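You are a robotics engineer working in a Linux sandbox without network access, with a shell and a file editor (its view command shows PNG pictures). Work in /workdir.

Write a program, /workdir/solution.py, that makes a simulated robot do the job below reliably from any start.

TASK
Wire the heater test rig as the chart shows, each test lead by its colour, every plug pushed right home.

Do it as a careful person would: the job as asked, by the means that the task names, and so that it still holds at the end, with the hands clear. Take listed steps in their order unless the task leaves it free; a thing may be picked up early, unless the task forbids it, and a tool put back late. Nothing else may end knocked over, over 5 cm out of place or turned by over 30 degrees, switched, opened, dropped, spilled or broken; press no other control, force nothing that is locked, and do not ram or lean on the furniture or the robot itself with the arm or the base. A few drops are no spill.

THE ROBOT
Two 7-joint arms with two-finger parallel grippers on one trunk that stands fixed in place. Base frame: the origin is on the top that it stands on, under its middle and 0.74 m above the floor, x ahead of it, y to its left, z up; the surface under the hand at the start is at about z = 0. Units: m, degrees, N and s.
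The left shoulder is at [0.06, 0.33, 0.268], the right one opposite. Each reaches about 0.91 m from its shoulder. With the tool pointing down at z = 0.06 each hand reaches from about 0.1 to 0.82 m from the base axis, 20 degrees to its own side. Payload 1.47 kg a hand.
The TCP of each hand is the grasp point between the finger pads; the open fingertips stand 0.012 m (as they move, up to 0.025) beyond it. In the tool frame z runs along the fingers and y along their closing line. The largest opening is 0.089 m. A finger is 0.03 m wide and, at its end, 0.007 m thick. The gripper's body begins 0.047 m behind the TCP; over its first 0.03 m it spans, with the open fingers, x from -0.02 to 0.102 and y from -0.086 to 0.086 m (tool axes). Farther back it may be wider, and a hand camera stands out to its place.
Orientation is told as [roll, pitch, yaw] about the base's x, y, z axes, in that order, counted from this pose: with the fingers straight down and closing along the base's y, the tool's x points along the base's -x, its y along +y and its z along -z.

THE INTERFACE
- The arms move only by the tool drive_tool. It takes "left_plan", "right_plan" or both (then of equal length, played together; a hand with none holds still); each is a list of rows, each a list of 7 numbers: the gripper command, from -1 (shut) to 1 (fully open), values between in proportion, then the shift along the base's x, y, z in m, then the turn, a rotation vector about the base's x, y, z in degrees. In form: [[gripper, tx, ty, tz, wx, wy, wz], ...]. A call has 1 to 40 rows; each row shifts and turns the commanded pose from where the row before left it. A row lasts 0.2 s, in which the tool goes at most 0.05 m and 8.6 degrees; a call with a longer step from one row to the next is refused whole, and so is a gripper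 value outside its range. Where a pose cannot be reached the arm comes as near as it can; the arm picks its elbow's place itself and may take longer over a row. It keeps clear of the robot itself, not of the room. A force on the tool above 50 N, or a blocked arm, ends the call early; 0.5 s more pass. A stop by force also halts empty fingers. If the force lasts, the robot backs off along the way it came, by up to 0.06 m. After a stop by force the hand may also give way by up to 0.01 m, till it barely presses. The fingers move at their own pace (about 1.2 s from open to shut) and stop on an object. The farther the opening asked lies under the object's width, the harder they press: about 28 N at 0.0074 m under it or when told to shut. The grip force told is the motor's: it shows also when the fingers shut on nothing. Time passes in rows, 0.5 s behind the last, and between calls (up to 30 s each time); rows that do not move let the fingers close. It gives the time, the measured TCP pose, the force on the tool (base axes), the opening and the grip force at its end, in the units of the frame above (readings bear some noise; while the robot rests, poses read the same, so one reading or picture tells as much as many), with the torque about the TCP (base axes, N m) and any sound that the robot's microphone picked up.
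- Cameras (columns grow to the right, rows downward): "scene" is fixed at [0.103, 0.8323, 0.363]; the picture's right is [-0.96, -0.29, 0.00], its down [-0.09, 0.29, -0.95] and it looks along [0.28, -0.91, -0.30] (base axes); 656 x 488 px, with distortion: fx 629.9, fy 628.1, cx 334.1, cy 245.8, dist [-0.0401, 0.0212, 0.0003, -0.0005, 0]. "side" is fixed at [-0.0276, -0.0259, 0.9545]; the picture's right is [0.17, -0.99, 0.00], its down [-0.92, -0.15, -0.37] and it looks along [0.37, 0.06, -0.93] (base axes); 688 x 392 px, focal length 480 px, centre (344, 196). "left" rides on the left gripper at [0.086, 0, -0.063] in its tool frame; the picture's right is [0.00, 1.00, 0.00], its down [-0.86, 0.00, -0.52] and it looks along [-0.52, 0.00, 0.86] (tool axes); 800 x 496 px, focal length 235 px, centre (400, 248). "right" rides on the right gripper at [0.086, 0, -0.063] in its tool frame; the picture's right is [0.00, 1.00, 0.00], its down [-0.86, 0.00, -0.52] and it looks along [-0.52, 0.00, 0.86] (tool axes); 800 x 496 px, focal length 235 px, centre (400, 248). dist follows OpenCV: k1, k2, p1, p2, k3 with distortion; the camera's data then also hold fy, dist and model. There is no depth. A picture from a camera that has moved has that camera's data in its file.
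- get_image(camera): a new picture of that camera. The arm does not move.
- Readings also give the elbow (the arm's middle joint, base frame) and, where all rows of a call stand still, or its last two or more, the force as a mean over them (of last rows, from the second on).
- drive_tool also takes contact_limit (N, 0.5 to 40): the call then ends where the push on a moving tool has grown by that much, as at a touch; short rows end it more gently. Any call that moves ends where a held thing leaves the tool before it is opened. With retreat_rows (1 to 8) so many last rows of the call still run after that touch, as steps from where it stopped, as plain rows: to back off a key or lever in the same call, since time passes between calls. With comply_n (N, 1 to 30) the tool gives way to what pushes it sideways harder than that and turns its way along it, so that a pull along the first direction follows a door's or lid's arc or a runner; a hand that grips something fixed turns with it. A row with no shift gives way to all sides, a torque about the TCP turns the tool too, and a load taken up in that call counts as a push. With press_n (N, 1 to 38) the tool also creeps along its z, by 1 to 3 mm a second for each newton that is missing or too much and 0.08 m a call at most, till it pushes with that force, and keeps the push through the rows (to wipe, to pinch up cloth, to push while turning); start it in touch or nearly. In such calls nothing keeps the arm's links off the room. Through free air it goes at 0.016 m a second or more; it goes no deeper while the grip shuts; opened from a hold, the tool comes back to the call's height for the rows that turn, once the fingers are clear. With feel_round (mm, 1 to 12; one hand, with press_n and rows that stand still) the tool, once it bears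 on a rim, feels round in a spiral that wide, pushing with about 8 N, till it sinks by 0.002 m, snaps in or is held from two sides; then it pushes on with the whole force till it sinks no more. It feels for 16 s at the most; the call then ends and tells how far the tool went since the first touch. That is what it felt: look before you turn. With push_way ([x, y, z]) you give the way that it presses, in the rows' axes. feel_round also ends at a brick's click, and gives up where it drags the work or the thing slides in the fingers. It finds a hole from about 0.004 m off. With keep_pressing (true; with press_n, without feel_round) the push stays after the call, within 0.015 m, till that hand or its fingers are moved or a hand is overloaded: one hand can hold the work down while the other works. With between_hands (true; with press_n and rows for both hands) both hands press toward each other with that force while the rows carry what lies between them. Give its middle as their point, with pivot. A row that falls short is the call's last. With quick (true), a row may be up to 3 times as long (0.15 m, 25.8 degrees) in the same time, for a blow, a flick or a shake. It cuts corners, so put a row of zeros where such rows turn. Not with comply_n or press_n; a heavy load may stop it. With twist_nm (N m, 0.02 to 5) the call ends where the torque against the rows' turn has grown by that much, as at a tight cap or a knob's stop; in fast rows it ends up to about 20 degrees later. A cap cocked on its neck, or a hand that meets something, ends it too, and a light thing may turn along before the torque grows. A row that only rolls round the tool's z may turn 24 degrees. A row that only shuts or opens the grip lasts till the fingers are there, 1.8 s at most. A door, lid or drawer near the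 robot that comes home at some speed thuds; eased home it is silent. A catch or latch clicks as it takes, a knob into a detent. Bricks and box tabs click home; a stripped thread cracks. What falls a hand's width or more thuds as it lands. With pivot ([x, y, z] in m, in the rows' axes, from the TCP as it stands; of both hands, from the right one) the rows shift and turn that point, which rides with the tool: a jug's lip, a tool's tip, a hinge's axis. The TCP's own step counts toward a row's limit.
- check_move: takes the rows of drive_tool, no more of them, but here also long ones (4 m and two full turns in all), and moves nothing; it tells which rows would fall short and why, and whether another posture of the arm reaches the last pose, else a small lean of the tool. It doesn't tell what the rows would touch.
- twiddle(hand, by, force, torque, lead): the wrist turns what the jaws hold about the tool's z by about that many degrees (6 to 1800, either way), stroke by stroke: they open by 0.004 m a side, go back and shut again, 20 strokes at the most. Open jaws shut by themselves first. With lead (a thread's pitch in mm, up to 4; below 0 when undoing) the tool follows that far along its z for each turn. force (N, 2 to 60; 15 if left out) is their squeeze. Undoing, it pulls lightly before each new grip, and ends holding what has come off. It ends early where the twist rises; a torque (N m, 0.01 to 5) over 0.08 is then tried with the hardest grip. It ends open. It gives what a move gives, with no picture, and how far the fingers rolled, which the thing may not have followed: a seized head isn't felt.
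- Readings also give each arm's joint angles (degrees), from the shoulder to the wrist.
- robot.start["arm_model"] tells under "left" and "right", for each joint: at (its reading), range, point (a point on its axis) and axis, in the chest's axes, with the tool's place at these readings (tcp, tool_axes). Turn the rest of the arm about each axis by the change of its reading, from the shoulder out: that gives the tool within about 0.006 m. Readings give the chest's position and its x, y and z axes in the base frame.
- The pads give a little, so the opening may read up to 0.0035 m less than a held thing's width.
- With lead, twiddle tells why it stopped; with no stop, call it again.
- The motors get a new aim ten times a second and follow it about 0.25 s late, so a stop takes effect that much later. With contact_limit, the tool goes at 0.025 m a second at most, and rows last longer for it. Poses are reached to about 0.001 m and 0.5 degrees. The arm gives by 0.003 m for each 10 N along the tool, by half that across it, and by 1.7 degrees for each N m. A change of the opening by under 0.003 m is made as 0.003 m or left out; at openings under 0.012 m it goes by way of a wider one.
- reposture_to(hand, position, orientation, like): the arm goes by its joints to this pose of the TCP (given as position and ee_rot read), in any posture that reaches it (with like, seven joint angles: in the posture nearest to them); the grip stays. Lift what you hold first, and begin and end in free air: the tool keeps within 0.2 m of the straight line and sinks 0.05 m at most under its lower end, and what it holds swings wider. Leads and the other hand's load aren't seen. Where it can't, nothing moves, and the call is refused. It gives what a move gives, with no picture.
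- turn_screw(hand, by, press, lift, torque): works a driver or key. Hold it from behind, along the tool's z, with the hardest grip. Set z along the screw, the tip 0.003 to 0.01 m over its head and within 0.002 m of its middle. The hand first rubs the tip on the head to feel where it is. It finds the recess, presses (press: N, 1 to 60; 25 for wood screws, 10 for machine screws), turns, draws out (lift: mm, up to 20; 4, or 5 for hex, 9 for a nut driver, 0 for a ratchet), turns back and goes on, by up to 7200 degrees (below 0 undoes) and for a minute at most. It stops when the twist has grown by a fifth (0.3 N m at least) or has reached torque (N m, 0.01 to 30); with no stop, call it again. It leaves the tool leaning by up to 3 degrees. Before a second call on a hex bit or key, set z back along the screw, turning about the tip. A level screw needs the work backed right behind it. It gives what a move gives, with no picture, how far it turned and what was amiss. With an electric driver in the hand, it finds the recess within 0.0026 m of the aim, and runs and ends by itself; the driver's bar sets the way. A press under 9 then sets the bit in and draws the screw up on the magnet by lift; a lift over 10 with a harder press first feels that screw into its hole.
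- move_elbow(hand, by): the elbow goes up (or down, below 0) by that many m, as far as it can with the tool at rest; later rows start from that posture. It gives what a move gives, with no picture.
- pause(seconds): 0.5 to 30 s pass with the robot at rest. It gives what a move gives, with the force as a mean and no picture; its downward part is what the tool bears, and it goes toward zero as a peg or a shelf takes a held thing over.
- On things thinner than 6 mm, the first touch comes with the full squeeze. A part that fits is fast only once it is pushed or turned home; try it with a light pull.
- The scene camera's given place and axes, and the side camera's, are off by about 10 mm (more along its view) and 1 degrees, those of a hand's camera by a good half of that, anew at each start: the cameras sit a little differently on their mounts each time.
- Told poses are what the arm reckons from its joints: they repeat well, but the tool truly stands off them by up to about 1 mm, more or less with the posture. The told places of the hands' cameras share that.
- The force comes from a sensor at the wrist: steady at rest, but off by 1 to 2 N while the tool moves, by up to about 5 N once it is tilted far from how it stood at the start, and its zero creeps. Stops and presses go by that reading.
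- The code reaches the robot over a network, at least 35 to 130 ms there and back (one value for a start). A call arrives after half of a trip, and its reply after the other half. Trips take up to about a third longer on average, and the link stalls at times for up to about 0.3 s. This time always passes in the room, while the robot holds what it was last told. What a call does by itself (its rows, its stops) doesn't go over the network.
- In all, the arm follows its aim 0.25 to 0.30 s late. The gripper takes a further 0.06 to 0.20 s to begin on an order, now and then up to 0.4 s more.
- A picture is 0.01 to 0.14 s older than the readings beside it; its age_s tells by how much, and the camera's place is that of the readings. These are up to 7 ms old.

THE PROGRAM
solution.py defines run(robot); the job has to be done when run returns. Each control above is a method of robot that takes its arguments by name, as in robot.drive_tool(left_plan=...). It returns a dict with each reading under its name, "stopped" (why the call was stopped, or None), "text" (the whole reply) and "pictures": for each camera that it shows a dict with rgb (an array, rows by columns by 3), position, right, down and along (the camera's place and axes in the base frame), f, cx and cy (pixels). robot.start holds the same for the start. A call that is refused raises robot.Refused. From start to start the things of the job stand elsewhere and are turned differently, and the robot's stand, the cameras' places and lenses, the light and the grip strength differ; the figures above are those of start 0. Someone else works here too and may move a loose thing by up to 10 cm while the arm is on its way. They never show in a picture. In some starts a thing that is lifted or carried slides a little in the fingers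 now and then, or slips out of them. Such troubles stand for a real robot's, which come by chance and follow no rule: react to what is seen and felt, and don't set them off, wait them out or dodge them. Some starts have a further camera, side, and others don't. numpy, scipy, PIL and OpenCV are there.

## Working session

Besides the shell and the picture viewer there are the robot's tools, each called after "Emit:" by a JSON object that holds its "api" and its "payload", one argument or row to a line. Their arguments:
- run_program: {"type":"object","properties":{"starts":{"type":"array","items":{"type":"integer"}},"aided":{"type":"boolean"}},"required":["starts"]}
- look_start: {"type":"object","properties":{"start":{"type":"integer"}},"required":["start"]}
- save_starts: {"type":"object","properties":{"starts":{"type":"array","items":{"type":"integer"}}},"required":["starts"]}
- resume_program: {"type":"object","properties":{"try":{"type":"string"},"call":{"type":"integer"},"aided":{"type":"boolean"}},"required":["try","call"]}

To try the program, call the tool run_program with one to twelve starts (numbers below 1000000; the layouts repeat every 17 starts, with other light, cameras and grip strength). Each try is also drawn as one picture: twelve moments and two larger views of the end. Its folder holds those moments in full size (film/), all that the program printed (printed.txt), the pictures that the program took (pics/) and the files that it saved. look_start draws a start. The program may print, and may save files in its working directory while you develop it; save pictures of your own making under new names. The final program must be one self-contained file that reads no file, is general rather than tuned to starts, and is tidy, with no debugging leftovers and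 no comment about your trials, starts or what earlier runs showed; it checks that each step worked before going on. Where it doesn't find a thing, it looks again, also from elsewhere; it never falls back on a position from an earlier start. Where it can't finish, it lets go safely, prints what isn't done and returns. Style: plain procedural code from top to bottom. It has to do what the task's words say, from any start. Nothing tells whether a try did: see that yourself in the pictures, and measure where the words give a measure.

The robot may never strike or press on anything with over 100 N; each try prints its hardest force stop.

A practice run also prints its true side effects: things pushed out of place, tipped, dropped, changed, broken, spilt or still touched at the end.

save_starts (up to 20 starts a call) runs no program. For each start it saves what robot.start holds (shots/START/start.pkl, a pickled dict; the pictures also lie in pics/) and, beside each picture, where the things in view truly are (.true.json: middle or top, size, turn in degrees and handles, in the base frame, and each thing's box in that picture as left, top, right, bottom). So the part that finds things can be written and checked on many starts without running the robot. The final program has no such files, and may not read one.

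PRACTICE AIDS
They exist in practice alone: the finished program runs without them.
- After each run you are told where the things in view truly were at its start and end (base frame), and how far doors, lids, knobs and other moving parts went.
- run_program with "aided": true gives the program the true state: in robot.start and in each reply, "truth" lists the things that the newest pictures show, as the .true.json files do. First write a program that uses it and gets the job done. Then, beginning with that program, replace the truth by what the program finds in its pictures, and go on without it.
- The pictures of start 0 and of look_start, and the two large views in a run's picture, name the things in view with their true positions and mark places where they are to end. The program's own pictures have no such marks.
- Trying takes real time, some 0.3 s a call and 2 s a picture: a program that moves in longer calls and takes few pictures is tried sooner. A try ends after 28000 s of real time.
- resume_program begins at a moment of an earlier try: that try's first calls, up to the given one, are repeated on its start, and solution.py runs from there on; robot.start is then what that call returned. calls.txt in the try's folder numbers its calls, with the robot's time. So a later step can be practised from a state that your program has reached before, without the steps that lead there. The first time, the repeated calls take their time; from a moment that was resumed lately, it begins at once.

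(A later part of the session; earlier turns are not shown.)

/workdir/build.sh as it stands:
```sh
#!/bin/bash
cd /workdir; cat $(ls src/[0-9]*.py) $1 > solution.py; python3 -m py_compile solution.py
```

Emit:
{"api": "run_program", "payload": {
  "starts": [170,172,175,181,182,183]
}}

```text
start 170: the program ran to its end; ended at 987 s after 485 calls; force stops 0; side effects: none; picture: runs/021_start170/film.png
truly, at the start (base frame, m): white test lead middle [0.363, 0.032, 0.003]; white banana plug middle [0.395, 0.219, 0.006], turned 13.0 degrees; white banana plug middle [0.329, -0.154, 0.006], turned 112.0 degrees; brown test lead middle [0.318, 0.034, 0.003]; brown banana plug middle [0.344, 0.221, 0.006], turned 145.0 degrees; brown banana plug middle [0.295, -0.154, 0.006], turned 10.0 degrees; blue test lead middle [0.328, -0.048, 0.003]; blue banana plug middle [0.353, 0.139, 0.006], turned 41.0 degrees; blue banana plug middle [0.302, -0.236, 0.006], turned 131.0 degrees; yellow test lead middle [0.287, 0.14, 0.003]; yellow banana plug middle [0.323, 0.325, 0.006], turned 147.0 degrees; yellow banana plug middle [0.253, -0.046, 0.006], turned 15.0 degrees; red test lead middle [0.178, 0.103, 0.003]; red banana plug middle [0.215, 0.289, 0.006], turned 12.0 degrees; red banana plug middle [0.139, -0.082, 0.006], turned 137.0 degrees; wiring chart middle [0.608, -0.022, 0.133], turned -96.0 degrees
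truly, at the end (base frame, m): white test lead middle [0.307, 0.026, 0.019]; white banana plug middle [0.378, -0.094, 0.032], turned 50.0 degrees; white banana plug middle [0.407, 0.126, 0.032], turned 82.0 degrees; brown test lead middle [0.305, 0.119, 0.018]; brown banana plug middle [0.395, 0.037, 0.032], turned -30.0 degrees; brown banana plug middle [0.413, 0.174, 0.032], turned -165.0 degrees; blue test lead middle [0.311, 0.162, 0.014]; blue banana plug middle [0.419, 0.215, 0.032], turned 65.0 degrees; blue banana plug middle [0.401, 0.084, 0.032], turned 177.0 degrees; yellow test lead middle [0.277, -0.106, 0.015]; yellow banana plug middle [0.383, -0.052, 0.032], turned 51.0 degrees; yellow banana plug middle [0.366, -0.183, 0.032], turned -169.0 degrees; red test lead middle [0.282, -0.061, 0.018]; red banana plug middle [0.39, -0.005, 0.032], turned 70.0 degrees; red banana plug middle [0.372, -0.142, 0.032], turned -125.0 degrees

start 172: the program ran to its end; ended at 1062 s after 536 calls; force stops 0; side effects: none; picture: runs/021_start172/film.png
truly, at the start (base frame, m): white test lead middle [0.369, -0.088, 0.003]; white banana plug middle [0.325, 0.095, 0.006], turned 36.0 degrees; white banana plug middle [0.412, -0.273, 0.006], turned 135.0 degrees; brown test lead middle [0.322, 0.002, 0.003]; brown banana plug middle [0.302, 0.19, 0.006], turned 156.0 degrees; brown banana plug middle [0.344, -0.186, 0.006], turned 26.0 degrees; blue test lead middle [0.283, -0.018, 0.003]; blue banana plug middle [0.256, 0.169, 0.006], turned 56.0 degrees; blue banana plug middle [0.308, -0.206, 0.006], turned 146.0 degrees; yellow test lead middle [0.255, 0.095, 0.003]; yellow banana plug middle [0.231, 0.282, 0.006], turned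 165.0 degrees; yellow banana plug middle [0.282, -0.093, 0.006], turned 33.0 degrees; red test lead middle [0.186, -0.091, 0.003]; red banana plug middle [0.184, 0.098, 0.006], turned 24.0 degrees; red banana plug middle [0.186, -0.28, 0.006], turned 149.0 degrees; wiring chart middle [0.612, 0.003, 0.133], turned -82.0 degrees
truly, at the end (base frame, m): white test lead middle [0.31, -0.005, 0.021]; white banana plug middle [0.378, 0.12, 0.032], turned 99.0 degrees; white banana plug middle [0.409, -0.1, 0.032], turned 98.0 degrees; brown test lead middle [0.293, 0.071, 0.013]; brown banana plug middle [0.372, 0.168, 0.032], turned -55.0 degrees; brown banana plug middle [0.391, 0.031, 0.032], turned -148.0 degrees; blue test lead middle [0.278, 0.128, 0.015]; blue banana plug middle [0.384, 0.078, 0.032], turned 97.0 degrees; blue banana plug middle [0.366, 0.209, 0.032], turned 129.0 degrees; yellow test lead middle [0.315, -0.135, 0.016]; yellow banana plug middle [0.404, -0.058, 0.032], turned 37.0 degrees; yellow banana plug middle [0.422, -0.189, 0.032], turned 165.0 degrees; red test lead middle [0.309, -0.093, 0.017]; red banana plug middle [0.416, -0.147, 0.032], turned 87.0 degrees; red banana plug middle [0.397, -0.011, 0.032], turned -129.0 degrees

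start 175: the program ran to its end; ended at 902 s after 467 calls; force stops 0; side effects: none; picture: runs/021_start175/film.png
truly, at the start (base frame, m): white test lead middle [0.353, 0.048, 0.003]; white banana plug middle [0.31, 0.232, 0.006], turned 36.0 degrees; white banana plug middle [0.396, -0.136, 0.006], turned 135.0 degrees; brown test lead middle [0.286, 0.03, 0.004]; brown banana plug middle [0.237, 0.211, 0.006], turned 179.0 degrees; brown banana plug middle [0.293, -0.157, 0.006], turned -15.0 degrees; blue test lead middle [0.336, -0.096, 0.003]; blue banana plug middle [0.253, 0.074, 0.006], turned 63.0 degrees; blue banana plug middle [0.417, -0.267, 0.006], turned 146.0 degrees; yellow test lead middle [0.229, -0.118, 0.003]; yellow banana plug middle [0.148, 0.052, 0.006], turned -156.0 degrees; yellow banana plug middle [0.312, -0.288, 0.006], turned 34.0 degrees; red test lead middle [0.191, 0.042, 0.004]; red banana plug middle [0.161, 0.229, 0.006], turned 24.0 degrees; red banana plug middle [0.215, -0.146, 0.006], turned -84.0 degrees; wiring chart middle [0.602, 0.041, 0.133], turned -76.0 degrees
truly, at the end (base frame, m): white test lead middle [0.308, -0.029, 0.014]; white banana plug middle [0.416, -0.117, 0.032], turned 101.0 degrees; white banana plug middle [0.364, 0.098, 0.032], turned 116.0 degrees; brown test lead middle [0.271, 0.056, 0.018]; brown banana plug middle [0.386, 0.011, 0.032], turned 62.0 degrees; brown banana plug middle [0.353, 0.145, 0.032], turned 152.0 degrees; blue test lead middle [0.261, 0.098, 0.015]; blue banana plug middle [0.343, 0.186, 0.032], turned -38.0 degrees; blue banana plug middle [0.374, 0.058, 0.032], turned -157.0 degrees; yellow test lead middle [0.328, -0.165,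 0.014]; yellow banana plug middle [0.407, -0.076, 0.032], turned 70.0 degrees; yellow banana plug middle [0.439, -0.205, 0.032], turned -169.0 degrees; red test lead middle [0.315, -0.121, 0.017]; red banana plug middle [0.396, -0.03, 0.032], turned 81.0 degrees; red banana plug middle [0.429, -0.164, 0.032], turned 170.0 degrees

start 181: the program ran to its end; ended at 1045 s after 517 calls; force stops 0; side effects: none; picture: runs/021_start181/film.png
truly, at the start (base frame, m): white test lead middle [0.343, 0.036, 0.003]; white banana plug middle [0.346, 0.225, 0.006], turned 22.0 degrees; white banana plug middle [0.339, -0.153, 0.006], turned 121.0 degrees; brown test lead middle [0.299, 0.055, 0.003]; brown banana plug middle [0.299, 0.245, 0.006], turned 140.0 degrees; brown banana plug middle [0.302, -0.134, 0.006], turned 47.0 degrees; blue test lead middle [0.309, 0.156, 0.003]; blue banana plug middle [0.307, 0.345, 0.006], turned 61.0 degrees; blue banana plug middle [0.308, -0.033, 0.006], turned 137.0 degrees; yellow test lead middle [0.254, 0.038, 0.003]; yellow banana plug middle [0.245, 0.226, 0.006], turned 161.0 degrees; yellow banana plug middle [0.265, -0.151, 0.006], turned 28.0 degrees; red test lead middle [0.163, 0.111, 0.003]; red banana plug middle [0.147, 0.299, 0.006], turned 28.0 degrees; red banana plug middle [0.177, -0.078, 0.006], turned 153.0 degrees; wiring chart middle [0.589, 0.038, 0.133], turned -92.0 degrees
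truly, at the end (base frame, m): white test lead middle [0.284, 0.049, 0.015]; white banana plug middle [0.373, 0.157, 0.032], turned 84.0 degrees; white banana plug middle [0.365, -0.065, 0.032], turned 149.0 degrees; brown test lead middle [0.272, 0.14, 0.017]; brown banana plug middle [0.37, 0.067, 0.032], turned 25.0 degrees; brown banana plug middle [0.375, 0.205, 0.032], turned -167.0 degrees; blue test lead middle [0.274, 0.183, 0.016]; blue banana plug middle [0.377, 0.247, 0.032], turned -45.0 degrees; blue banana plug middle [0.372, 0.115, 0.032], turned -129.0 degrees; yellow test lead middle [0.267, -0.088, 0.015]; yellow banana plug middle [0.367, -0.023, 0.032], turned 66.0 degrees; yellow banana plug middle [0.362, -0.155, 0.032], turned 166.0 degrees; red test lead middle [0.266, -0.041, 0.017]; red banana plug middle [0.368, 0.025, 0.032], turned 86.0 degrees; red banana plug middle [0.363, -0.113, 0.032], turned 109.0 degrees

start 182: the program ran to its end; ended at 949 s after 489 calls; force stops 0; side effects: none; picture: runs/021_start182/film.png
truly, at the start (base frame, m): white test lead middle [0.312, -0.1, 0.003]; white banana plug middle [0.322, 0.086, 0.006], turned -82.0 degrees; white banana plug middle [0.274, -0.285, 0.006], turned 42.0 degrees; brown test lead middle [0.288, -0.017, 0.003]; brown banana plug middle [0.324, 0.165, 0.006], turned -10.0 degrees; brown banana plug middle [0.27, -0.205, 0.006], turned -6.0 degrees; blue test lead middle [0.303, -0.019, 0.006]; blue banana plug middle [0.373, 0.157, 0.006], turned 159.0 degrees; blue banana plug middle [0.236, -0.196, 0.006], turned -23.0 degrees; yellow test lead middle [0.222, -0.026, 0.003]; yellow banana plug middle [0.25, 0.161, 0.006], turned 149.0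 degrees; yellow banana plug middle [0.195, -0.213, 0.006], turned 17.0 degrees; red test lead middle [0.174, -0.046, 0.003]; red banana plug middle [0.211, 0.14, 0.006], turned 12.0 degrees; red banana plug middle [0.135, -0.231, 0.006], turned 137.0 degrees; wiring chart middle [0.586, -0.092, 0.133], turned -99.0 degrees
truly, at the end (base frame, m): white test lead middle [0.287, -0.023, 0.02]; white banana plug middle [0.355, -0.146, 0.032], turned 74.0 degrees; white banana plug middle [0.389, 0.073, 0.032], turned 90.0 degrees; brown test lead middle [0.286, 0.069, 0.016]; brown banana plug middle [0.375, -0.016, 0.032], turned 81.0 degrees; brown banana plug middle [0.396, 0.121, 0.032], turned 90.0 degrees; blue test lead middle [0.295, 0.11, 0.014]; blue banana plug middle [0.382, 0.032, 0.032], turned 81.0 degrees; blue banana plug middle [0.402, 0.162, 0.032], turned 81.0 degrees; yellow test lead middle [0.254, -0.156, 0.015]; yellow banana plug middle [0.362, -0.105, 0.032], turned -63.0 degrees; yellow banana plug middle [0.342, -0.235, 0.032], turned 121.0 degrees; red test lead middle [0.261, -0.111, 0.018]; red banana plug middle [0.348, -0.194, 0.032], turned 74.0 degrees; red banana plug middle [0.369, -0.057, 0.032], turned 92.0 degrees

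start 183: the program ran to its end; ended at 1054 s after 520 calls; force stops 0; side effects: none; picture: runs/021_start183/film.png
truly, at the start (base frame, m): white test lead middle [0.301, -0.124, 0.003]; white banana plug middle [0.321, 0.064, 0.006], turned 17.0 degrees; white banana plug middle [0.278, -0.311, 0.006], turned 115.0 degrees; brown test lead middle [0.293, 0.004, 0.003]; brown banana plug middle [0.335, 0.188, 0.006], turned 137.0 degrees; brown banana plug middle [0.252, -0.181, 0.006], turned 7.0 degrees; blue test lead middle [0.252, -0.068, 0.003]; blue banana plug middle [0.294, 0.116, 0.006], turned 35.0 degrees; blue banana plug middle [0.208, -0.252, 0.006], turned 125.0 degrees; yellow test lead middle [0.198, 0.042, 0.003]; yellow banana plug middle [0.285, 0.206, 0.006], turned 166.0 degrees; yellow banana plug middle [0.099, -0.118, 0.006], turned 85.0 degrees; red test lead middle [0.206, -0.042, 0.004]; red banana plug middle [0.197, 0.141, 0.006], turned -71.0 degrees; red banana plug middle [0.138, -0.212, 0.006], turned 129.0 degrees; wiring chart middle [0.573, -0.095, 0.133], turned -104.0 degrees
truly, at the end (base frame, m): white test lead middle [0.277, -0.021, 0.014]; white banana plug middle [0.333, -0.15, 0.032], turned 50.0 degrees; white banana plug middle [0.386, 0.066, 0.032], turned 161.0 degrees; brown test lead middle [0.284, 0.069, 0.015]; brown banana plug middle [0.364, -0.022, 0.032], turned 3.0 degrees; brown banana plug middle [0.397, 0.112, 0.032], turned 116.0 degrees; blue test lead middle [0.296, 0.112, 0.016]; blue banana plug middle [0.376, 0.025, 0.032], turned 76.0 degrees; blue banana plug middle [0.407, 0.153, 0.032], turned 81.0 degrees; yellow test lead middle [0.23, -0.149, 0.015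]; yellow banana plug middle [0.311, -0.237, 0.032], turned 67.0 degrees; yellow banana plug middle [0.343, -0.109, 0.032], turned -86.0 degrees; red test lead middle [0.243, -0.104, 0.014]; red banana plug middle [0.321, -0.197, 0.032], turned -16.0 degrees; red banana plug middle [0.354, -0.062, 0.032], turned -176.0 degrees
```

```bash
cd /workdir && python3 - <<'E'
import numpy as np,re,glob
D={170:[378,-94,407,126,395,37,413,174,419,215,401,84,383,-52,366,-183,390,-5,372,-142],
172:[378,120,409,-100,372,168,391,31,384,78,366,209,404,-58,422,-189,416,-147,397,-11],
175:[416,-117,364,98,386,11,353,145,343,186,374,58,407,-76,439,-205,396,-30,429,-164],
181:[373,157,365,-65,370,67,375,205,377,247,372,115,367,-23,362,-155,368,25,363,-113],
182:[355,-146,389,73,375,-16,396,121,382,32,402,162,362,-105,342,-235,348,-194,369,-57],
183:[333,-150,386,66,364,-22,397,112,376,25,407,153,311,-237,343,-109,321,-197,354,-62]}
for k,v in D.items():
    x,y=np.array(v[::2]),np.array(v[1::2]);o=np.argsort(-y)
    L=open(f'runs/021_start{k}/log.txt').read()
    F=max(np.linalg.norm(eval(m)) for m in re.findall(r'F (\[.*?\])',L))
    print(k,np.round((x-np.polyval(np.polyfit(y,x,1),y))[o],1),'maxF %.0f'%F,'snaps',L.count('snap'),'thud',L.count('thud'),'left',L.count('left the'),'lay',L.count('lay down'),'again',L.count('again '),'behind',L.count('press 38'))
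E
```

```text
170 [ 0.4 -0.2  0.1 -0.4 -0.2  0.4 -0.4  0.1  0.4 -0.2] maxF 26 snaps 10 thud 0 left 0 lay 0 again 0 behind 0
172 [ 0.1  0.3 -0.4 -0.3  0.   0.1  0.5 -0.4 -0.   0.1] maxF 28 snaps 10 thud 0 left 0 lay 3 again 0 behind 0
175 [ 0.2  0.2 -0.4 -0.2  0.3  0.2 -0.  -1.1  0.4  0.3] maxF 30 snaps 10 thud 0 left 0 lay 0 again 0 behind 0
181 [ 0.3 -0.1 -0.3  0.2  0.  -0.4  0.4 -0.1 -0.3  0.3] maxF 33 snaps 10 thud 0 left 0 lay 1 again 0 behind 1
182 [-0.1  0.1  0.4 -0.4 -0.1  0.1  0.4 -0.4 -0.1  0.1] maxF 27 snaps 10 thud 0 left 0 lay 0 again 0 behind 0
183 [-0.2 -0.1  0.2  0.3 -0.1 -0.3  0.3  0.3 -0.1 -0.3] maxF 27 snaps 10 thud 0 left 0 lay 1 again 0 behind 1
```

View /workdir/runs/021_start183/film.png

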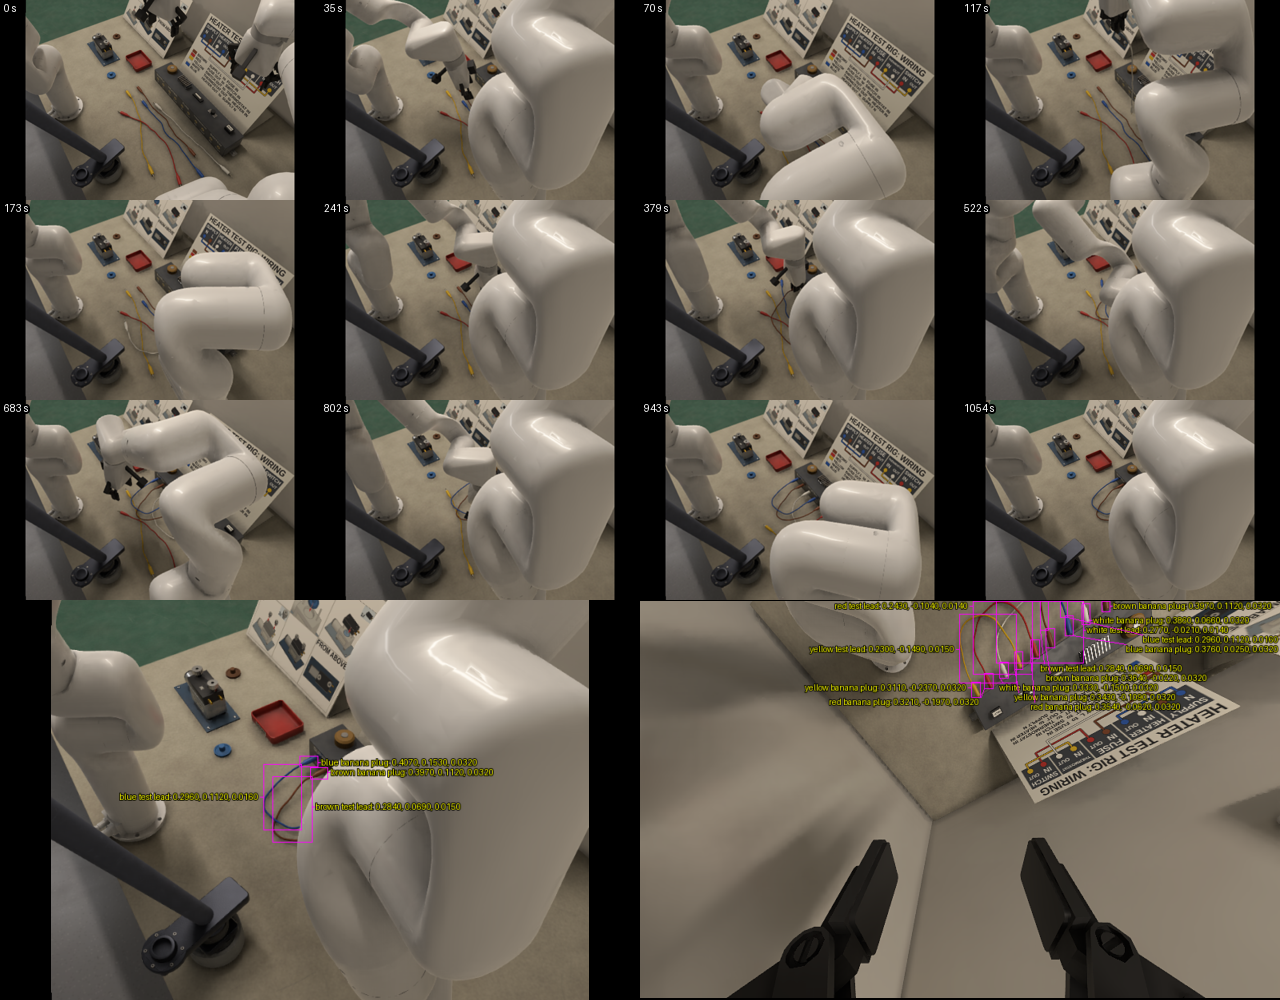

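```bash
cd /workdir && ./lg.sh 021_start175 | head -5; awk '/^close white/{n++} n>=1{print} /^SEATED/{m++; if(m==2 && n) exit}' runs/021_start175/log.txt | grep -B9 -A6 snap | sed 's/ el .*q \[[^]]*\]//' | cut -c1-125 | head -36
```

```text
075 whi2 Rd c0.2 >d-4 r-4 t 11.9 T fly 7 T P 22 T OK
172 whi2 Ld c0.3 t 11.5 T P 22 T OK
225 blu0 Ld c0.0 t 11.5 T fly 0 T P 22 T OK
320 blu3 Rd c0.1 t 11.5 T P 22 T OK
   144.5 r 1 [0.346, -0.1357, 0.0898] [0.0, 0.1, -26.0] F [-0.1, 0.2, -0.4] gap 0.0115 {'contact_limit': 7.0}  
   146.7 r 6 [0.3861, -0.1245, 0.0895] [0.1, -0.2, 13.9] F [-0.3, 0.1, -0.6] gap 0.0115 {'contact_limit': 7.0}  
   148.9 r 8 [0.3925, -0.1229, 0.0542] [0.1, -0.2, 13.8] F [-0.2, -0.2, -0.5] gap 0.0115 {'contact_limit': 8.0}  
   151.1 r 8 [0.4057, -0.1198, 0.0535] [0.0, 0.1, 13.7] F [-3.7, -1.8, -0.9] gap 0.0115 {'contact_limit': 5.0}  
   152.0 r 2 [0.4084, -0.1192, 0.0534] [0.0, 0.0, 13.8] F [-5.9, -1.5, 2.7] gap 0.0115   
   153.1 r 2 [0.4084, -0.1192, 0.0535] [0.0, 0.1, 13.8] F [-5.0, -1.0, 0.5] gap 0.0115   
   154.1 r 2 [0.4095, -0.1187, 0.0536] [-0.1, 0.4, 13.7] F [-8.5, -3.2, 2.6] gap 0.0115   
   155.0 r 2 [0.4097, -0.119, 0.0536] [0.2, 0.0, 14.0] F [-8.1, -2.1, 0.2] gap 0.0115   
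   156.0 r 2 [0.4117, -0.1186, 0.0534] [0.2, 0.2, 13.9] F [-10.3, -2.9, 1.2] gap 0.0115   
   157.0 r 2 [0.4132, -0.1179, 0.0534] [0.0, -0.2, 14.0] F [-13.1, -3.4, 2.3] gap 0.0115  snap 
   157.9 r 2 [0.4133, -0.1179, 0.0534] [0.0, -0.2, 13.9] F [-19.2, -5.9, 4.4] gap 0.0115   
   160.5 r 10 [0.4132, -0.1179, 0.0535] [0.1, 0.0, 13.8] F [-18.6, -4.8, 0.2] gap 0.0115   
   163.1 r 10 [0.4133, -0.1179, 0.0534] [0.0, -0.1, 13.8] F [-28.2, -7.9, 6.8] gap 0.0115   
   164.3 r 3 [0.4132, -0.1179, 0.0534] [0.1, -0.1, 13.7] F [-4.3, -2.9, -2.1] gap 0.0115   
press 22.0 True
SEATED
--
   193.3 l 4 [0.2284, 0.1265, 0.0901] [0.0, 0.0, 92.5] F [-0.1, -0.1, -0.1] gap 0.0115 {'contact_limit': 7.0}  
   196.0 l 6 [0.278, 0.109, 0.0899] [-0.2, -0.1, 53.3] F [-0.3, 0.2, -0.1] gap 0.0115 {'contact_limit': 7.0}  
   198.7 l 6 [0.3272, 0.0912, 0.0901] [-0.1, 0.0, 13.9] F [0.0, 0.2, 0.0] gap 0.0115 {'contact_limit': 7.0}  
   201.1 l 9 [0.3335, 0.0931, 0.0522] [-0.1, 0.0, 14.0] F [-0.2, 0.0, 0.2] gap 0.0115 {'contact_limit': 8.0}  
   203.2 l 9 [0.3417, 0.094, 0.0528] [-0.1, 0.3, 13.7] F [-0.1, 0.1, -0.4] gap 0.0115 {'contact_limit': 5.0}  stopped in row 
   206.1 l 4 [0.3513, 0.0966, 0.052] [-0.4, 0.8, 13.0] F [-0.9, -0.4, 0.5] gap 0.0115 {'press_n': 10.0, 'feel_round': 5.0, 'p
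   207.1 l 2 [0.3511, 0.0966, 0.0518] [-0.1, 0.4, 12.8] F [-7.8, -1.9, 3.6] gap 0.0115   
   208.0 l 2 [0.3509, 0.0968, 0.0515] [-0.5, -0.1, 12.6] F [-6.9, -2.3, 0.8] gap 0.0115   
   209.0 l 2 [0.351, 0.0969, 0.0517] [-0.4, 0.2, 12.4] F [-10.6, -3.4, 1.2] gap 0.0115   
   210.0 l 2 [0.3545, 0.0975, 0.0517] [-0.3, 0.2, 12.6] F [-10.4, -2.3, 0.6] gap 0.0115  snap 
   211.1 l 2 [0.3558, 0.0975, 0.0516] [0.1, -0.1, 12.6] F [-15.3, -4.3, 2.4] gap 0.0115   
   213.6 l 10 [0.3559, 0.0975, 0.0517] [0.0, 0.2, 12.6] F [-19.1, -5.0, 2.4] gap 0.0115   
   216.2 l 10 [0.3562, 0.0975, 0.0515] [0.1, 0.5, 12.5] F [-24.1, -7.0, 4.6] gap 0.0115   
   217.5 l 3 [0.3561, 0.0975, 0.0514] [-0.1, 0.2, 12.8] F [0.1, -2.6, -3.2] gap 0.0115   
press 22.0 True
SEATED
```

```bash
cd /workdir && ./build.sh && python3 lint.py && cp -r src src_v6 && grep -c -E "open\(|note\(|truth|pickle" solution.py; md5sum solution.py; tail -62 solution.py | head -32
```

```text
unused top {'run'}
blank runs 0 lines 1394
0
1cd46b508e547d0b970ac583e74f1db9  solution.py
    return None if job["wiring"] else "the chart couldn't be read"


def wire_up(job):
    """Plugs in what lies loose, checks the sockets, and makes good what the check finds."""
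    for goes in (30, 10, 5):
        for _ in range(goes):
            grip = choose(job) if len(job["seated"]) < len(SOCKET_Y) else None
            if grip is None:
                break
            handle(job, grip)
        inspect(job)
        if len(job["home"]) == len(SOCKET_Y):
            return
        for socket in sorted(job["seated"] - job["home"]):
            press_again(job, socket)


def report(job):
    """Prints each plug that isn't known to be home."""
    for socket, colour in enumerate(job["wiring"] or []):
        if socket not in job["home"]:
            state = "may not be right home in" if socket in job["seated"] else "is still missing from"
            print(f"Not done: the {colour} plug {state} socket {socket + 1} from the left.")


def withdraw(job):
    """Sets down whatever is still held, and takes the hands clear."""
    for hand in sorted(job["out"]):
        if job["gap"][hand] == 0.0:
            set_down(job, hand)
            let_go(job, hand)
```

Emit:
{"api": "run_program", "payload": {
  "starts": [3400,3418,3436,3454,3472,3490,3508,3526,3544,3562,3580,3598]
}}

```text
start 3400: the program ran to its end; ended at 1020 s after 486 calls; force stops 0; side effects: none; picture: runs/022_start3400/film.png
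truly, at the start (base frame, m): white test lead middle [0.363, 0.032, 0.003]; white banana plug middle [0.396, 0.218, 0.006], turned 13.0 degrees; white banana plug middle [0.329, -0.154, 0.006], turned 112.0 degrees; brown test lead middle [0.318, 0.034, 0.003]; brown banana plug middle [0.344, 0.221, 0.006], turned 145.0 degrees; brown banana plug middle [0.294, -0.154, 0.006], turned 10.0 degrees; blue test lead middle [0.328, -0.048, 0.003]; blue banana plug middle [0.353, 0.139, 0.006], turned 41.0 degrees; blue banana plug middle [0.302, -0.236, 0.006], turned 131.0 degrees; yellow test lead middle [0.287, 0.139, 0.003]; yellow banana plug middle [0.323, 0.325, 0.006], turned 147.0 degrees; yellow banana plug middle [0.253, -0.046, 0.006], turned 15.0 degrees; red test lead middle [0.178, 0.103, 0.003]; red banana plug middle [0.215, 0.288, 0.006], turned 12.0 degrees; red banana plug middle [0.139, -0.082, 0.006], turned 137.0 degrees; scrap tray middle [0.446, 0.377, 0.013], turned -98.0 degrees
truly, at the end (base frame, m): white test lead middle [0.308, 0.027, 0.015]; white banana plug middle [0.407, 0.126, 0.032], turned 74.0 degrees; white banana plug middle [0.378, -0.094, 0.032], turned 162.0 degrees; brown test lead middle [0.305, 0.118, 0.017]; brown banana plug middle [0.395, 0.037, 0.032], turned 81.0 degrees; brown banana plug middle [0.413, 0.174, 0.032], turned 123.0 degrees; blue test lead middle [0.313, 0.162, 0.014]; blue banana plug middle [0.401, 0.084, 0.032], turned 22.0 degrees; blue banana plug middle [0.419, 0.215, 0.032], turned 110.0 degrees; yellow test lead middle [0.277, -0.105, 0.015]; yellow banana plug middle [0.383, -0.053, 0.032], turned 39.0 degrees; yellow banana plug middle [0.366, -0.183, 0.032], turned -168.0 degrees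; red test lead middle [0.281, -0.061, 0.018]; red banana plug middle [0.39, -0.005, 0.032], turned 62.0 degrees; red banana plug middle [0.372, -0.142, 0.032], turned 92.0 degrees

start 3418: the program ran to its end; ended at 1093 s after 554 calls; force stops 0; side effects: none; picture: runs/022_start3418/film.png
truly, at the start (base frame, m): white test lead middle [0.326, -0.192, 0.003]; white banana plug middle [0.351, -0.005, 0.006], turned 15.0 degrees; white banana plug middle [0.3, -0.379, 0.006], turned 114.0 degrees; brown test lead middle [0.309, -0.086, 0.003]; brown banana plug middle [0.344, 0.099, 0.006], turned 139.0 degrees; brown banana plug middle [0.275, -0.272, 0.006], turned 9.0 degrees; blue test lead middle [0.245, -0.234, 0.003]; blue banana plug middle [0.281, -0.049, 0.006], turned 30.0 degrees; blue banana plug middle [0.208, -0.42, 0.006], turned 134.0 degrees; yellow test lead middle [0.212, -0.045, 0.003]; yellow banana plug middle [0.201, 0.143, 0.006], turned 149.0 degrees; yellow banana plug middle [0.223, -0.234, 0.006], turned 9.0 degrees; red test lead middle [0.19, -0.046, 0.004]; red banana plug middle [0.247, 0.134, 0.006], turned 164.0 degrees; red banana plug middle [0.152, -0.23, 0.006], turned -5.0 degrees; wiring chart middle [0.594, -0.192, 0.133], turned -98.0 degrees
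truly, at the end (base frame, m): white test lead middle [0.294, -0.149, 0.014]; white banana plug middle [0.391, -0.053, 0.032], turned 83.0 degrees; white banana plug middle [0.362, -0.273, 0.032], turned -111.0 degrees; brown test lead middle [0.289, -0.06, 0.015]; brown banana plug middle [0.379, -0.142, 0.032], turned 42.0 degrees; brown banana plug middle [0.397, -0.005, 0.032], turned -172.0 degrees; blue test lead middle [0.297, -0.014, 0.016]; blue banana plug middle [0.386, -0.094, 0.032], turned -1.0 degrees; blue banana plug middle [0.403, 0.037, 0.032], turned 173.0 degrees; yellow test lead middle [0.266, -0.303, 0.019]; yellow banana plug middle [0.367, -0.231, 0.032], turned 66.0 degrees; yellow banana plug middle [0.35, -0.362, 0.032], turned -138.0 degrees; red test lead middle [0.267, -0.238, 0.015]; red banana plug middle [0.355, -0.32, 0.032], turned 82.0 degrees; red banana plug middle [0.374, -0.183, 0.032], turned 81.0 degrees

start 3436: the program ran to its end; ended at 1056 s after 537 calls; force stops 0; side effects: none; picture: runs/022_start3436/film.png
truly, at the start (base frame, m): white test lead middle [0.369, -0.088, 0.003]; white banana plug middle [0.325, 0.095, 0.006], turned 36.0 degrees; white banana plug middle [0.412, -0.273, 0.006], turned 135.0 degrees; brown test lead middle [0.322, 0.002, 0.003]; brown banana plug middle [0.302, 0.19, 0.006], turned 156.0 degrees; brown banana plug middle [0.344, -0.186, 0.006], turned 26.0 degrees; blue test lead middle [0.283, -0.018, 0.003]; blue banana plug middle [0.256, 0.169, 0.006], turned 56.0 degrees; blue banana plug middle [0.308, -0.206, 0.006], turned 146.0 degrees; yellow test lead middle [0.255, 0.095, 0.003]; yellow banana plug middle [0.231, 0.282, 0.006],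 turned 165.0 degrees; yellow banana plug middle [0.282, -0.093, 0.006], turned 33.0 degrees; red test lead middle [0.186, -0.091, 0.003]; red banana plug middle [0.184, 0.098, 0.006], turned 24.0 degrees; red banana plug middle [0.186, -0.28, 0.006], turned 149.0 degrees; wiring chart middle [0.612, 0.003, 0.133], turned -82.0 degrees
truly, at the end (base frame, m): white test lead middle [0.311, -0.001, 0.014]; white banana plug middle [0.41, -0.1, 0.032], turned 81.0 degrees; white banana plug middle [0.378, 0.12, 0.032], turned 164.0 degrees; brown test lead middle [0.283, 0.084, 0.016]; brown banana plug middle [0.391, 0.031, 0.032], turned 85.0 degrees; brown banana plug middle [0.372, 0.168, 0.032], turned 119.0 degrees; blue test lead middle [0.278, 0.13, 0.016]; blue banana plug middle [0.384, 0.078, 0.032], turned 63.0 degrees; blue banana plug middle [0.366, 0.209, 0.032], turned -149.0 degrees; yellow test lead middle [0.316, -0.14, 0.015]; yellow banana plug middle [0.404, -0.058, 0.032], turned 66.0 degrees; yellow banana plug middle [0.422, -0.189, 0.032], turned 113.0 degrees; red test lead middle [0.309, -0.094, 0.017]; red banana plug middle [0.416, -0.147, 0.032], turned 11.0 degrees; red banana plug middle [0.397, -0.011, 0.032], turned -66.0 degrees

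start 3454: the program ran to its end; ended at 1086 s after 535 calls; force stops 0; side effects: none; picture: runs/022_start3454/film.png
truly, at the start (base frame, m): white test lead middle [0.37, 0.047, 0.003]; white banana plug middle [0.359, 0.236, 0.006], turned 26.0 degrees; white banana plug middle [0.379, -0.142, 0.006], turned 125.0 degrees; brown test lead middle [0.322, -0.093, 0.003]; brown banana plug middle [0.312, 0.093, 0.006], turned 9.0 degrees; brown banana plug middle [0.339, -0.28, 0.006], turned 2.0 degrees; blue test lead middle [0.284, -0.079, 0.003]; blue banana plug middle [0.272, 0.11, 0.006], turned 45.0 degrees; blue banana plug middle [0.293, -0.267, 0.006], turned 148.0 degrees; yellow test lead middle [0.219, 0.041, 0.003]; yellow banana plug middle [0.168, 0.223, 0.006], turned 174.0 degrees; yellow banana plug middle [0.272, -0.141, 0.006], turned 41.0 degrees; red test lead middle [0.322, -0.007, 0.004]; red banana plug middle [0.331, 0.181, 0.006], turned 8.0 degrees; red banana plug middle [0.306, -0.196, 0.006], turned -169.0 degrees; wiring chart middle [0.614, 0.029, 0.133], turned -86.0 degrees
truly, at the end (base frame, m): white test lead middle [0.314, -0.004, 0.014]; white banana plug middle [0.391, 0.112, 0.032], turned 52.0 degrees; white banana plug middle [0.405, -0.109, 0.032], turned 96.0 degrees; brown test lead middle [0.293, 0.088, 0.015]; brown banana plug middle [0.397, 0.023, 0.032], turned 55.0 degrees; brown banana plug middle [0.388, 0.16, 0.032], turned 118.0 degrees; blue test lead middle [0.292, 0.131, 0.015]; blue banana plug middle [0.394, 0.071, 0.032], turned 45.0 degrees; blue banana plug middle [0.386, 0.202, 0.032], turned 176.0 degrees; yellow test lead middle [0.307, -0.133, 0.021];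 yellow banana plug middle [0.411, -0.199, 0.032], turned 94.0 degrees; yellow banana plug middle [0.403, -0.067, 0.032], turned 93.0 degrees; red test lead middle [0.305, -0.091, 0.015]; red banana plug middle [0.408, -0.157, 0.032], turned 61.0 degrees; red banana plug middle [0.4, -0.019, 0.032], turned 121.0 degrees

start 3472: the program ran to its end; ended at 984 s after 529 calls; force stops 0; side effects: none; picture: runs/022_start3472/film.png
truly, at the start (base frame, m): white test lead middle [0.294, -0.19, 0.003]; white banana plug middle [0.32, -0.004, 0.006], turned 3.0 degrees; white banana plug middle [0.286, -0.379, 0.006], turned 85.0 degrees; brown test lead middle [0.283, -0.077, 0.003]; brown banana plug middle [0.309, 0.11, 0.006], turned 106.0 degrees; brown banana plug middle [0.259, -0.265, 0.006], turned 10.0 degrees; blue test lead middle [0.243, -0.014, 0.003]; blue banana plug middle [0.282, 0.171, 0.006], turned 36.0 degrees; blue banana plug middle [0.203, -0.198, 0.006], turned 126.0 degrees; yellow test lead middle [0.187, -0.116, 0.003]; yellow banana plug middle [0.21, 0.072, 0.006], turned 151.0 degrees; yellow banana plug middle [0.166, -0.304, 0.006], turned 19.0 degrees; red test lead middle [0.142, 0.016, 0.003]; red banana plug middle [0.13, 0.204, 0.006], turned 27.0 degrees; red banana plug middle [0.152, -0.173, 0.006], turned 152.0 degrees; wiring chart middle [0.56, -0.157, 0.133], turned -97.0 degrees
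truly, at the end (base frame, m): white test lead middle [0.257, -0.102, 0.013]; white banana plug middle [0.326, -0.222, 0.032], turned 78.0 degrees; white banana plug middle [0.354, -0.002, 0.032], turned 87.0 degrees; brown test lead middle [0.252, -0.01, 0.015]; brown banana plug middle [0.343, -0.091, 0.032], turned 75.0 degrees; brown banana plug middle [0.36, 0.046, 0.032], turned -134.0 degrees; blue test lead middle [0.258, 0.042, 0.016]; blue banana plug middle [0.365, 0.087, 0.032], turned -90.0 degrees; blue banana plug middle [0.349, -0.043, 0.032], turned -98.0 degrees; yellow test lead middle [0.227, -0.232, 0.018]; yellow banana plug middle [0.315, -0.312, 0.032], turned 72.0 degrees; yellow banana plug middle [0.331, -0.18, 0.032], turned -112.0 degrees; red test lead middle [0.229, -0.192, 0.018]; red banana plug middle [0.337, -0.133, 0.032], turned 77.0 degrees; red banana plug middle [0.32, -0.27, 0.032], turned -110.0 degrees

start 3490: the program ran to its end; ended at 977 s after 489 calls; force stops 0; side effects: none; picture: runs/022_start3490/film.png
truly, at the start (base frame, m): white test lead middle [0.353, 0.048, 0.003]; white banana plug middle [0.31, 0.232, 0.006], turned 36.0 degrees; white banana plug middle [0.396, -0.136, 0.006], turned 135.0 degrees; brown test lead middle [0.286, 0.03, 0.004]; brown banana plug middle [0.237, 0.211, 0.006], turned 179.0 degrees; brown banana plug middle [0.293, -0.157, 0.006], turned -15.0 degrees; blue test lead middle [0.336, -0.096, 0.003]; blue banana plug middle [0.253, 0.074, 0.006], turned 63.0 degrees; blue banana plug middle [0.417, -0.267, 0.006], turned 146.0 degrees; yellow test lead middle [0.229, -0.118, 0.003]; yellow banana plug middle [0.148, 0.052, 0.006], turned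 -156.0 degrees; yellow banana plug middle [0.312, -0.288, 0.006], turned 34.0 degrees; red test lead middle [0.191, 0.042, 0.004]; red banana plug middle [0.161, 0.229, 0.006], turned 24.0 degrees; red banana plug middle [0.215, -0.146, 0.006], turned -84.0 degrees; wiring chart middle [0.602, 0.041, 0.133], turned -76.0 degrees
truly, at the end (base frame, m): white test lead middle [0.308, -0.029, 0.014]; white banana plug middle [0.417, -0.117, 0.032], turned 101.0 degrees; white banana plug middle [0.364, 0.098, 0.032], turned 114.0 degrees; brown test lead middle [0.271, 0.056, 0.018]; brown banana plug middle [0.386, 0.011, 0.032], turned 100.0 degrees; brown banana plug middle [0.353, 0.145, 0.032], turned 125.0 degrees; blue test lead middle [0.261, 0.098, 0.015]; blue banana plug middle [0.342, 0.186, 0.032], turned 23.0 degrees; blue banana plug middle [0.374, 0.058, 0.032], turned 135.0 degrees; yellow test lead middle [0.327, -0.164, 0.014]; yellow banana plug middle [0.407, -0.076, 0.032], turned 81.0 degrees; yellow banana plug middle [0.439, -0.205, 0.032], turned -95.0 degrees; red test lead middle [0.315, -0.121, 0.018]; red banana plug middle [0.396, -0.03, 0.032], turned -114.0 degrees; red banana plug middle [0.429, -0.164, 0.032], turned -123.0 degrees

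start 3508: the program ran to its end; ended at 1026 s after 503 calls; force stops 0; side effects: none; picture: runs/022_start3508/film.png
truly, at the start (base frame, m): white test lead middle [0.33, -0.069, 0.003]; white banana plug middle [0.369, 0.115, 0.006], turned 1.0 degrees; white banana plug middle [0.313, -0.257, 0.006], turned 132.0 degrees; brown test lead middle [0.285, -0.135, 0.003]; brown banana plug middle [0.317, 0.051, 0.006], turned 154.0 degrees; brown banana plug middle [0.26, -0.322, 0.006], turned 22.0 degrees; blue test lead middle [0.234, -0.163, 0.003]; blue banana plug middle [0.276, 0.021, 0.006], turned 35.0 degrees; blue banana plug middle [0.189, -0.347, 0.006], turned 125.0 degrees; yellow test lead middle [0.242, 0.06, 0.003]; yellow banana plug middle [0.279, 0.246, 0.006], turned 147.0 degrees; yellow banana plug middle [0.207, -0.125, 0.006], turned 14.0 degrees; red test lead middle [0.134, -0.007, 0.003]; red banana plug middle [0.207, 0.167, 0.006], turned 0.0 degrees; red banana plug middle [0.059, -0.18, 0.006], turned 126.0 degrees; wiring chart middle [0.571, -0.117, 0.133], turned -104.0 degrees
truly, at the end (base frame, m): white test lead middle [0.274, -0.045, 0.017]; white banana plug middle [0.332, -0.173, 0.032], turned 78.0 degrees; white banana plug middle [0.384, 0.043, 0.032], turned 77.0 degrees; brown test lead middle [0.283, 0.048, 0.014]; brown banana plug middle [0.363, -0.045, 0.032], turned 54.0 degrees; brown banana plug middle [0.395, 0.089, 0.032], turned -163.0 degrees; blue test lead middle [0.295, 0.092, 0.016]; blue banana plug middle [0.374, 0.002, 0.032], turned -93.0 degrees; blue banana plug middle [0.405, 0.13, 0.032], turned -104.0 degrees; yellow test lead middle [0.23, -0.172, 0.015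]; yellow banana plug middle [0.342, -0.132, 0.032], turned -17.0 degrees; yellow banana plug middle [0.31, -0.26, 0.032], turned 149.0 degrees; red test lead middle [0.24, -0.13, 0.017]; red banana plug middle [0.32, -0.22, 0.032], turned 59.0 degrees; red banana plug middle [0.353, -0.085, 0.032], turned 62.0 degrees

start 3526: the program ran to its end; ended at 996 s after 523 calls; force stops 0; side effects: none; picture: runs/022_start3526/film.png
truly, at the start (base frame, m): white test lead middle [0.365, -0.03, 0.003]; white banana plug middle [0.411, 0.153, 0.006], turned 9.0 degrees; white banana plug middle [0.317, -0.213, 0.006], turned 108.0 degrees; brown test lead middle [0.332, -0.017, 0.003]; brown banana plug middle [0.375, 0.167, 0.006], turned 134.0 degrees; brown banana plug middle [0.287, -0.201, 0.006], turned 12.0 degrees; blue test lead middle [0.284, -0.086, 0.003]; blue banana plug middle [0.3, 0.1, 0.006], turned 134.0 degrees; blue banana plug middle [0.233, -0.268, 0.006], turned 115.0 degrees; yellow test lead middle [0.232, 0.099, 0.003]; yellow banana plug middle [0.259, 0.286, 0.006], turned 150.0 degrees; yellow banana plug middle [0.207, -0.088, 0.006], turned 17.0 degrees; red test lead middle [0.166, -0.029, 0.003]; red banana plug middle [0.223, 0.151, 0.006], turned 6.0 degrees; red banana plug middle [0.109, -0.209, 0.006], turned 131.0 degrees; wiring chart middle [0.611, -0.054, 0.133], turned -102.0 degrees
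truly, at the end (base frame, m): white test lead middle [0.313, 0.009, 0.014]; white banana plug middle [0.419, 0.1, 0.032], turned 34.0 degrees; white banana plug middle [0.373, -0.117, 0.032], turned 80.0 degrees; brown test lead middle [0.317, 0.1, 0.015]; brown banana plug middle [0.4, 0.012, 0.032], turned 71.0 degrees; brown banana plug middle [0.429, 0.147, 0.032], turned 138.0 degrees; blue test lead middle [0.328, 0.146, 0.016]; blue banana plug middle [0.41, 0.059, 0.032], turned -119.0 degrees; blue banana plug middle [0.437, 0.188, 0.032], turned 100.0 degrees; yellow test lead middle [0.272, -0.12, 0.014]; yellow banana plug middle [0.382, -0.076, 0.032], turned -97.0 degrees; yellow banana plug middle [0.355, -0.205, 0.032], turned 174.0 degrees; red test lead middle [0.281, -0.077, 0.017]; red banana plug middle [0.363, -0.164, 0.032], turned 51.0 degrees; red banana plug middle [0.392, -0.029, 0.032], turned 86.0 degrees

start 3544: the program ran to its end; ended at 1095 s after 558 calls; force stops 0; side effects: none; picture: runs/022_start3544/film.png
truly, at the start (base frame, m): white test lead middle [0.269, -0.18, 0.003]; white banana plug middle [0.298, 0.007, 0.006], turned 126.0 degrees; white banana plug middle [0.232, -0.365, 0.006], turned 171.0 degrees; brown test lead middle [0.231, -0.138, 0.003]; brown banana plug middle [0.263, 0.048, 0.006], turned -6.0 degrees; brown banana plug middle [0.202, -0.325, 0.006], turned 30.0 degrees; blue test lead middle [0.191, -0.156, 0.003]; blue banana plug middle [0.23, 0.029, 0.006], turned 36.0 degrees; blue banana plug middle [0.151, -0.341, 0.006], turned 127.0 degrees; yellow test lead middle [0.169, 0.038, 0.003]; yellow banana plug middle [0.183, 0.227, 0.006], turned 153.0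 degrees; yellow banana plug middle [0.156, -0.15, 0.006], turned 21.0 degrees; red test lead middle [0.257, -0.04, 0.003]; red banana plug middle [0.271, 0.147, 0.006], turned 1.0 degrees; red banana plug middle [0.259, -0.227, 0.01], turned 174.0 degrees; wiring chart middle [0.523, -0.131, 0.133], turned -100.0 degrees
truly, at the end (base frame, m): white test lead middle [0.225, -0.079, 0.014]; white banana plug middle [0.288, -0.202, 0.032], turned 78.0 degrees; white banana plug middle [0.327, 0.016, 0.032], turned 81.0 degrees; brown test lead middle [0.224, 0.014, 0.015]; brown banana plug middle [0.31, -0.072, 0.032], turned -35.0 degrees; brown banana plug middle [0.335, 0.064, 0.032], turned 159.0 degrees; blue test lead middle [0.233, 0.057, 0.016]; blue banana plug middle [0.342, 0.105, 0.032], turned -83.0 degrees; blue banana plug middle [0.319, -0.025, 0.032], turned -103.0 degrees; yellow test lead middle [0.184, -0.209, 0.017]; yellow banana plug middle [0.272, -0.291, 0.032], turned 80.0 degrees; yellow banana plug middle [0.295, -0.161, 0.032], turned 80.0 degrees; red test lead middle [0.195, -0.161, 0.015]; red banana plug middle [0.279, -0.249, 0.032], turned 75.0 degrees; red banana plug middle [0.303, -0.113, 0.032], turned -170.0 degrees

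start 3562: the program ran to its end; ended at 1131 s after 545 calls; force stops 0; side effects: none; picture: runs/022_start3562/film.png
truly, at the start (base frame, m): white test lead middle [0.316, -0.168, 0.004]; white banana plug middle [0.317, 0.02, 0.006], turned 176.0 degrees; white banana plug middle [0.334, -0.357, 0.006], turned 3.0 degrees; brown test lead middle [0.335, -0.101, 0.007]; brown banana plug middle [0.35, 0.086, 0.006], turned 4.0 degrees; brown banana plug middle [0.301, -0.286, 0.006], turned 175.0 degrees; blue test lead middle [0.291, -0.078, 0.003]; blue banana plug middle [0.305, 0.11, 0.006], turned 36.0 degrees; blue banana plug middle [0.276, -0.267, 0.006], turned 142.0 degrees; yellow test lead middle [0.189, -0.043, 0.003]; yellow banana plug middle [0.153, 0.142, 0.006], turned 170.0 degrees; yellow banana plug middle [0.226, -0.229, 0.006], turned 36.0 degrees; red test lead middle [0.164, -0.149, 0.003]; red banana plug middle [0.108, 0.031, 0.006], turned 62.0 degrees; red banana plug middle [0.188, -0.335, 0.006], turned 62.0 degrees; wiring chart middle [0.596, -0.102, 0.133], turned -89.0 degrees
truly, at the end (base frame, m): white test lead middle [0.291, -0.107, 0.014]; white banana plug middle [0.372, 0.006, 0.032], turned 75.0 degrees; white banana plug middle [0.378, -0.216, 0.032], turned 92.0 degrees; brown test lead middle [0.275, -0.02, 0.015]; brown banana plug middle [0.371, 0.054, 0.032], turned -88.0 degrees; brown banana plug middle [0.375, -0.084, 0.032], turned -89.0 degrees; blue test lead middle [0.271, 0.029, 0.015]; blue banana plug middle [0.37, 0.096, 0.032], turned -62.0 degrees; blue banana plug middle [0.373, -0.036, 0.032], turned 107.0 degrees; yellow test lead middle [0.279, -0.242,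 0.014]; yellow banana plug middle [0.38, -0.306, 0.032], turned 81.0 degrees; yellow banana plug middle [0.377, -0.174, 0.032], turned 154.0 degrees; red test lead middle [0.279, -0.199, 0.017]; red banana plug middle [0.379, -0.264, 0.032], turned 83.0 degrees; red banana plug middle [0.376, -0.127, 0.032], turned -124.0 degrees

start 3580: the program ran to its end; ended at 1160 s after 550 calls; force stops 0; side effects: none; picture: runs/022_start3580/film.png
truly, at the start (base frame, m): white test lead middle [0.334, -0.008, 0.003]; white banana plug middle [0.384, 0.174, 0.006], turned 17.0 degrees; white banana plug middle [0.284, -0.191, 0.006], turned 72.0 degrees; brown test lead middle [0.282, -0.049, 0.003]; brown banana plug middle [0.355, 0.125, 0.006], turned 81.0 degrees; brown banana plug middle [0.228, -0.229, 0.006], turned 13.0 degrees; blue test lead middle [0.295, 0.063, 0.003]; blue banana plug middle [0.351, 0.244, 0.006], turned 40.0 degrees; blue banana plug middle [0.238, -0.117, 0.006], turned 108.0 degrees; yellow test lead middle [0.214, -0.029, 0.003]; yellow banana plug middle [0.267, 0.152, 0.006], turned 141.0 degrees; yellow banana plug middle [0.162, -0.211, 0.006], turned 9.0 degrees; red test lead middle [0.231, 0.094, 0.003]; red banana plug middle [0.297, 0.271, 0.006], turned 3.0 degrees; red banana plug middle [0.164, -0.082, 0.006], turned 128.0 degrees; wiring chart middle [0.611, 0.037, 0.133], turned -104.0 degrees
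truly, at the end (base frame, m): white test lead middle [0.294, 0.036, 0.014]; white banana plug middle [0.348, -0.092, 0.032], turned 41.0 degrees; white banana plug middle [0.403, 0.123, 0.032], turned 79.0 degrees; brown test lead middle [0.301, 0.127, 0.016]; brown banana plug middle [0.381, 0.036, 0.032], turned 61.0 degrees; brown banana plug middle [0.415, 0.169, 0.032], turned 132.0 degrees; blue test lead middle [0.313, 0.174, 0.016]; blue banana plug middle [0.425, 0.21, 0.032], turned -96.0 degrees; blue banana plug middle [0.393, 0.082, 0.032], turned 127.0 degrees; yellow test lead middle [0.251, -0.102, 0.02]; yellow banana plug middle [0.359, -0.052, 0.032], turned -95.0 degrees; yellow banana plug middle [0.326, -0.179, 0.032], turned -110.0 degrees; red test lead middle [0.258, -0.047, 0.015]; red banana plug middle [0.371, -0.005, 0.032], turned 59.0 degrees; red banana plug middle [0.336, -0.139, 0.032], turned -177.0 degrees

start 3598: the program ran to its end; ended at 1023 s after 511 calls; force stops 0; side effects: none; picture: runs/022_start3598/film.png
truly, at the start (base frame, m): white test lead middle [0.343, 0.036, 0.003]; white banana plug middle [0.346, 0.225, 0.006], turned 22.0 degrees; white banana plug middle [0.339, -0.153, 0.006], turned 121.0 degrees; brown test lead middle [0.299, 0.055, 0.003]; brown banana plug middle [0.299, 0.245, 0.006], turned 140.0 degrees; brown banana plug middle [0.302, -0.134, 0.006], turned 47.0 degrees; blue test lead middle [0.309, 0.156, 0.003]; blue banana plug middle [0.307, 0.345, 0.006], turned 61.0 degrees; blue banana plug middle [0.308, -0.033, 0.006], turned 137.0 degrees; yellow test lead middle [0.254, 0.038, 0.003]; yellow banana plug middle [0.245, 0.226, 0.006], turned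 161.0 degrees; yellow banana plug middle [0.265, -0.151, 0.006], turned 28.0 degrees; red test lead middle [0.163, 0.111, 0.003]; red banana plug middle [0.147, 0.299, 0.006], turned 28.0 degrees; red banana plug middle [0.177, -0.078, 0.006], turned 153.0 degrees; wiring chart middle [0.589, 0.038, 0.133], turned -92.0 degrees
truly, at the end (base frame, m): white test lead middle [0.284, 0.049, 0.014]; white banana plug middle [0.373, 0.157, 0.032], turned 85.0 degrees; white banana plug middle [0.365, -0.065, 0.032], turned 168.0 degrees; brown test lead middle [0.272, 0.139, 0.017]; brown banana plug middle [0.37, 0.067, 0.032], turned 24.0 degrees; brown banana plug middle [0.375, 0.205, 0.032], turned 115.0 degrees; blue test lead middle [0.274, 0.188, 0.016]; blue banana plug middle [0.376, 0.247, 0.032], turned 63.0 degrees; blue banana plug middle [0.372, 0.115, 0.032], turned -92.0 degrees; yellow test lead middle [0.266, -0.086, 0.014]; yellow banana plug middle [0.367, -0.023, 0.032], turned -71.0 degrees; yellow banana plug middle [0.362, -0.155, 0.032], turned -113.0 degrees; red test lead middle [0.266, -0.041, 0.017]; red banana plug middle [0.368, 0.025, 0.032], turned 69.0 degrees; red banana plug middle [0.363, -0.113, 0.032], turned -148.0 degrees
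```

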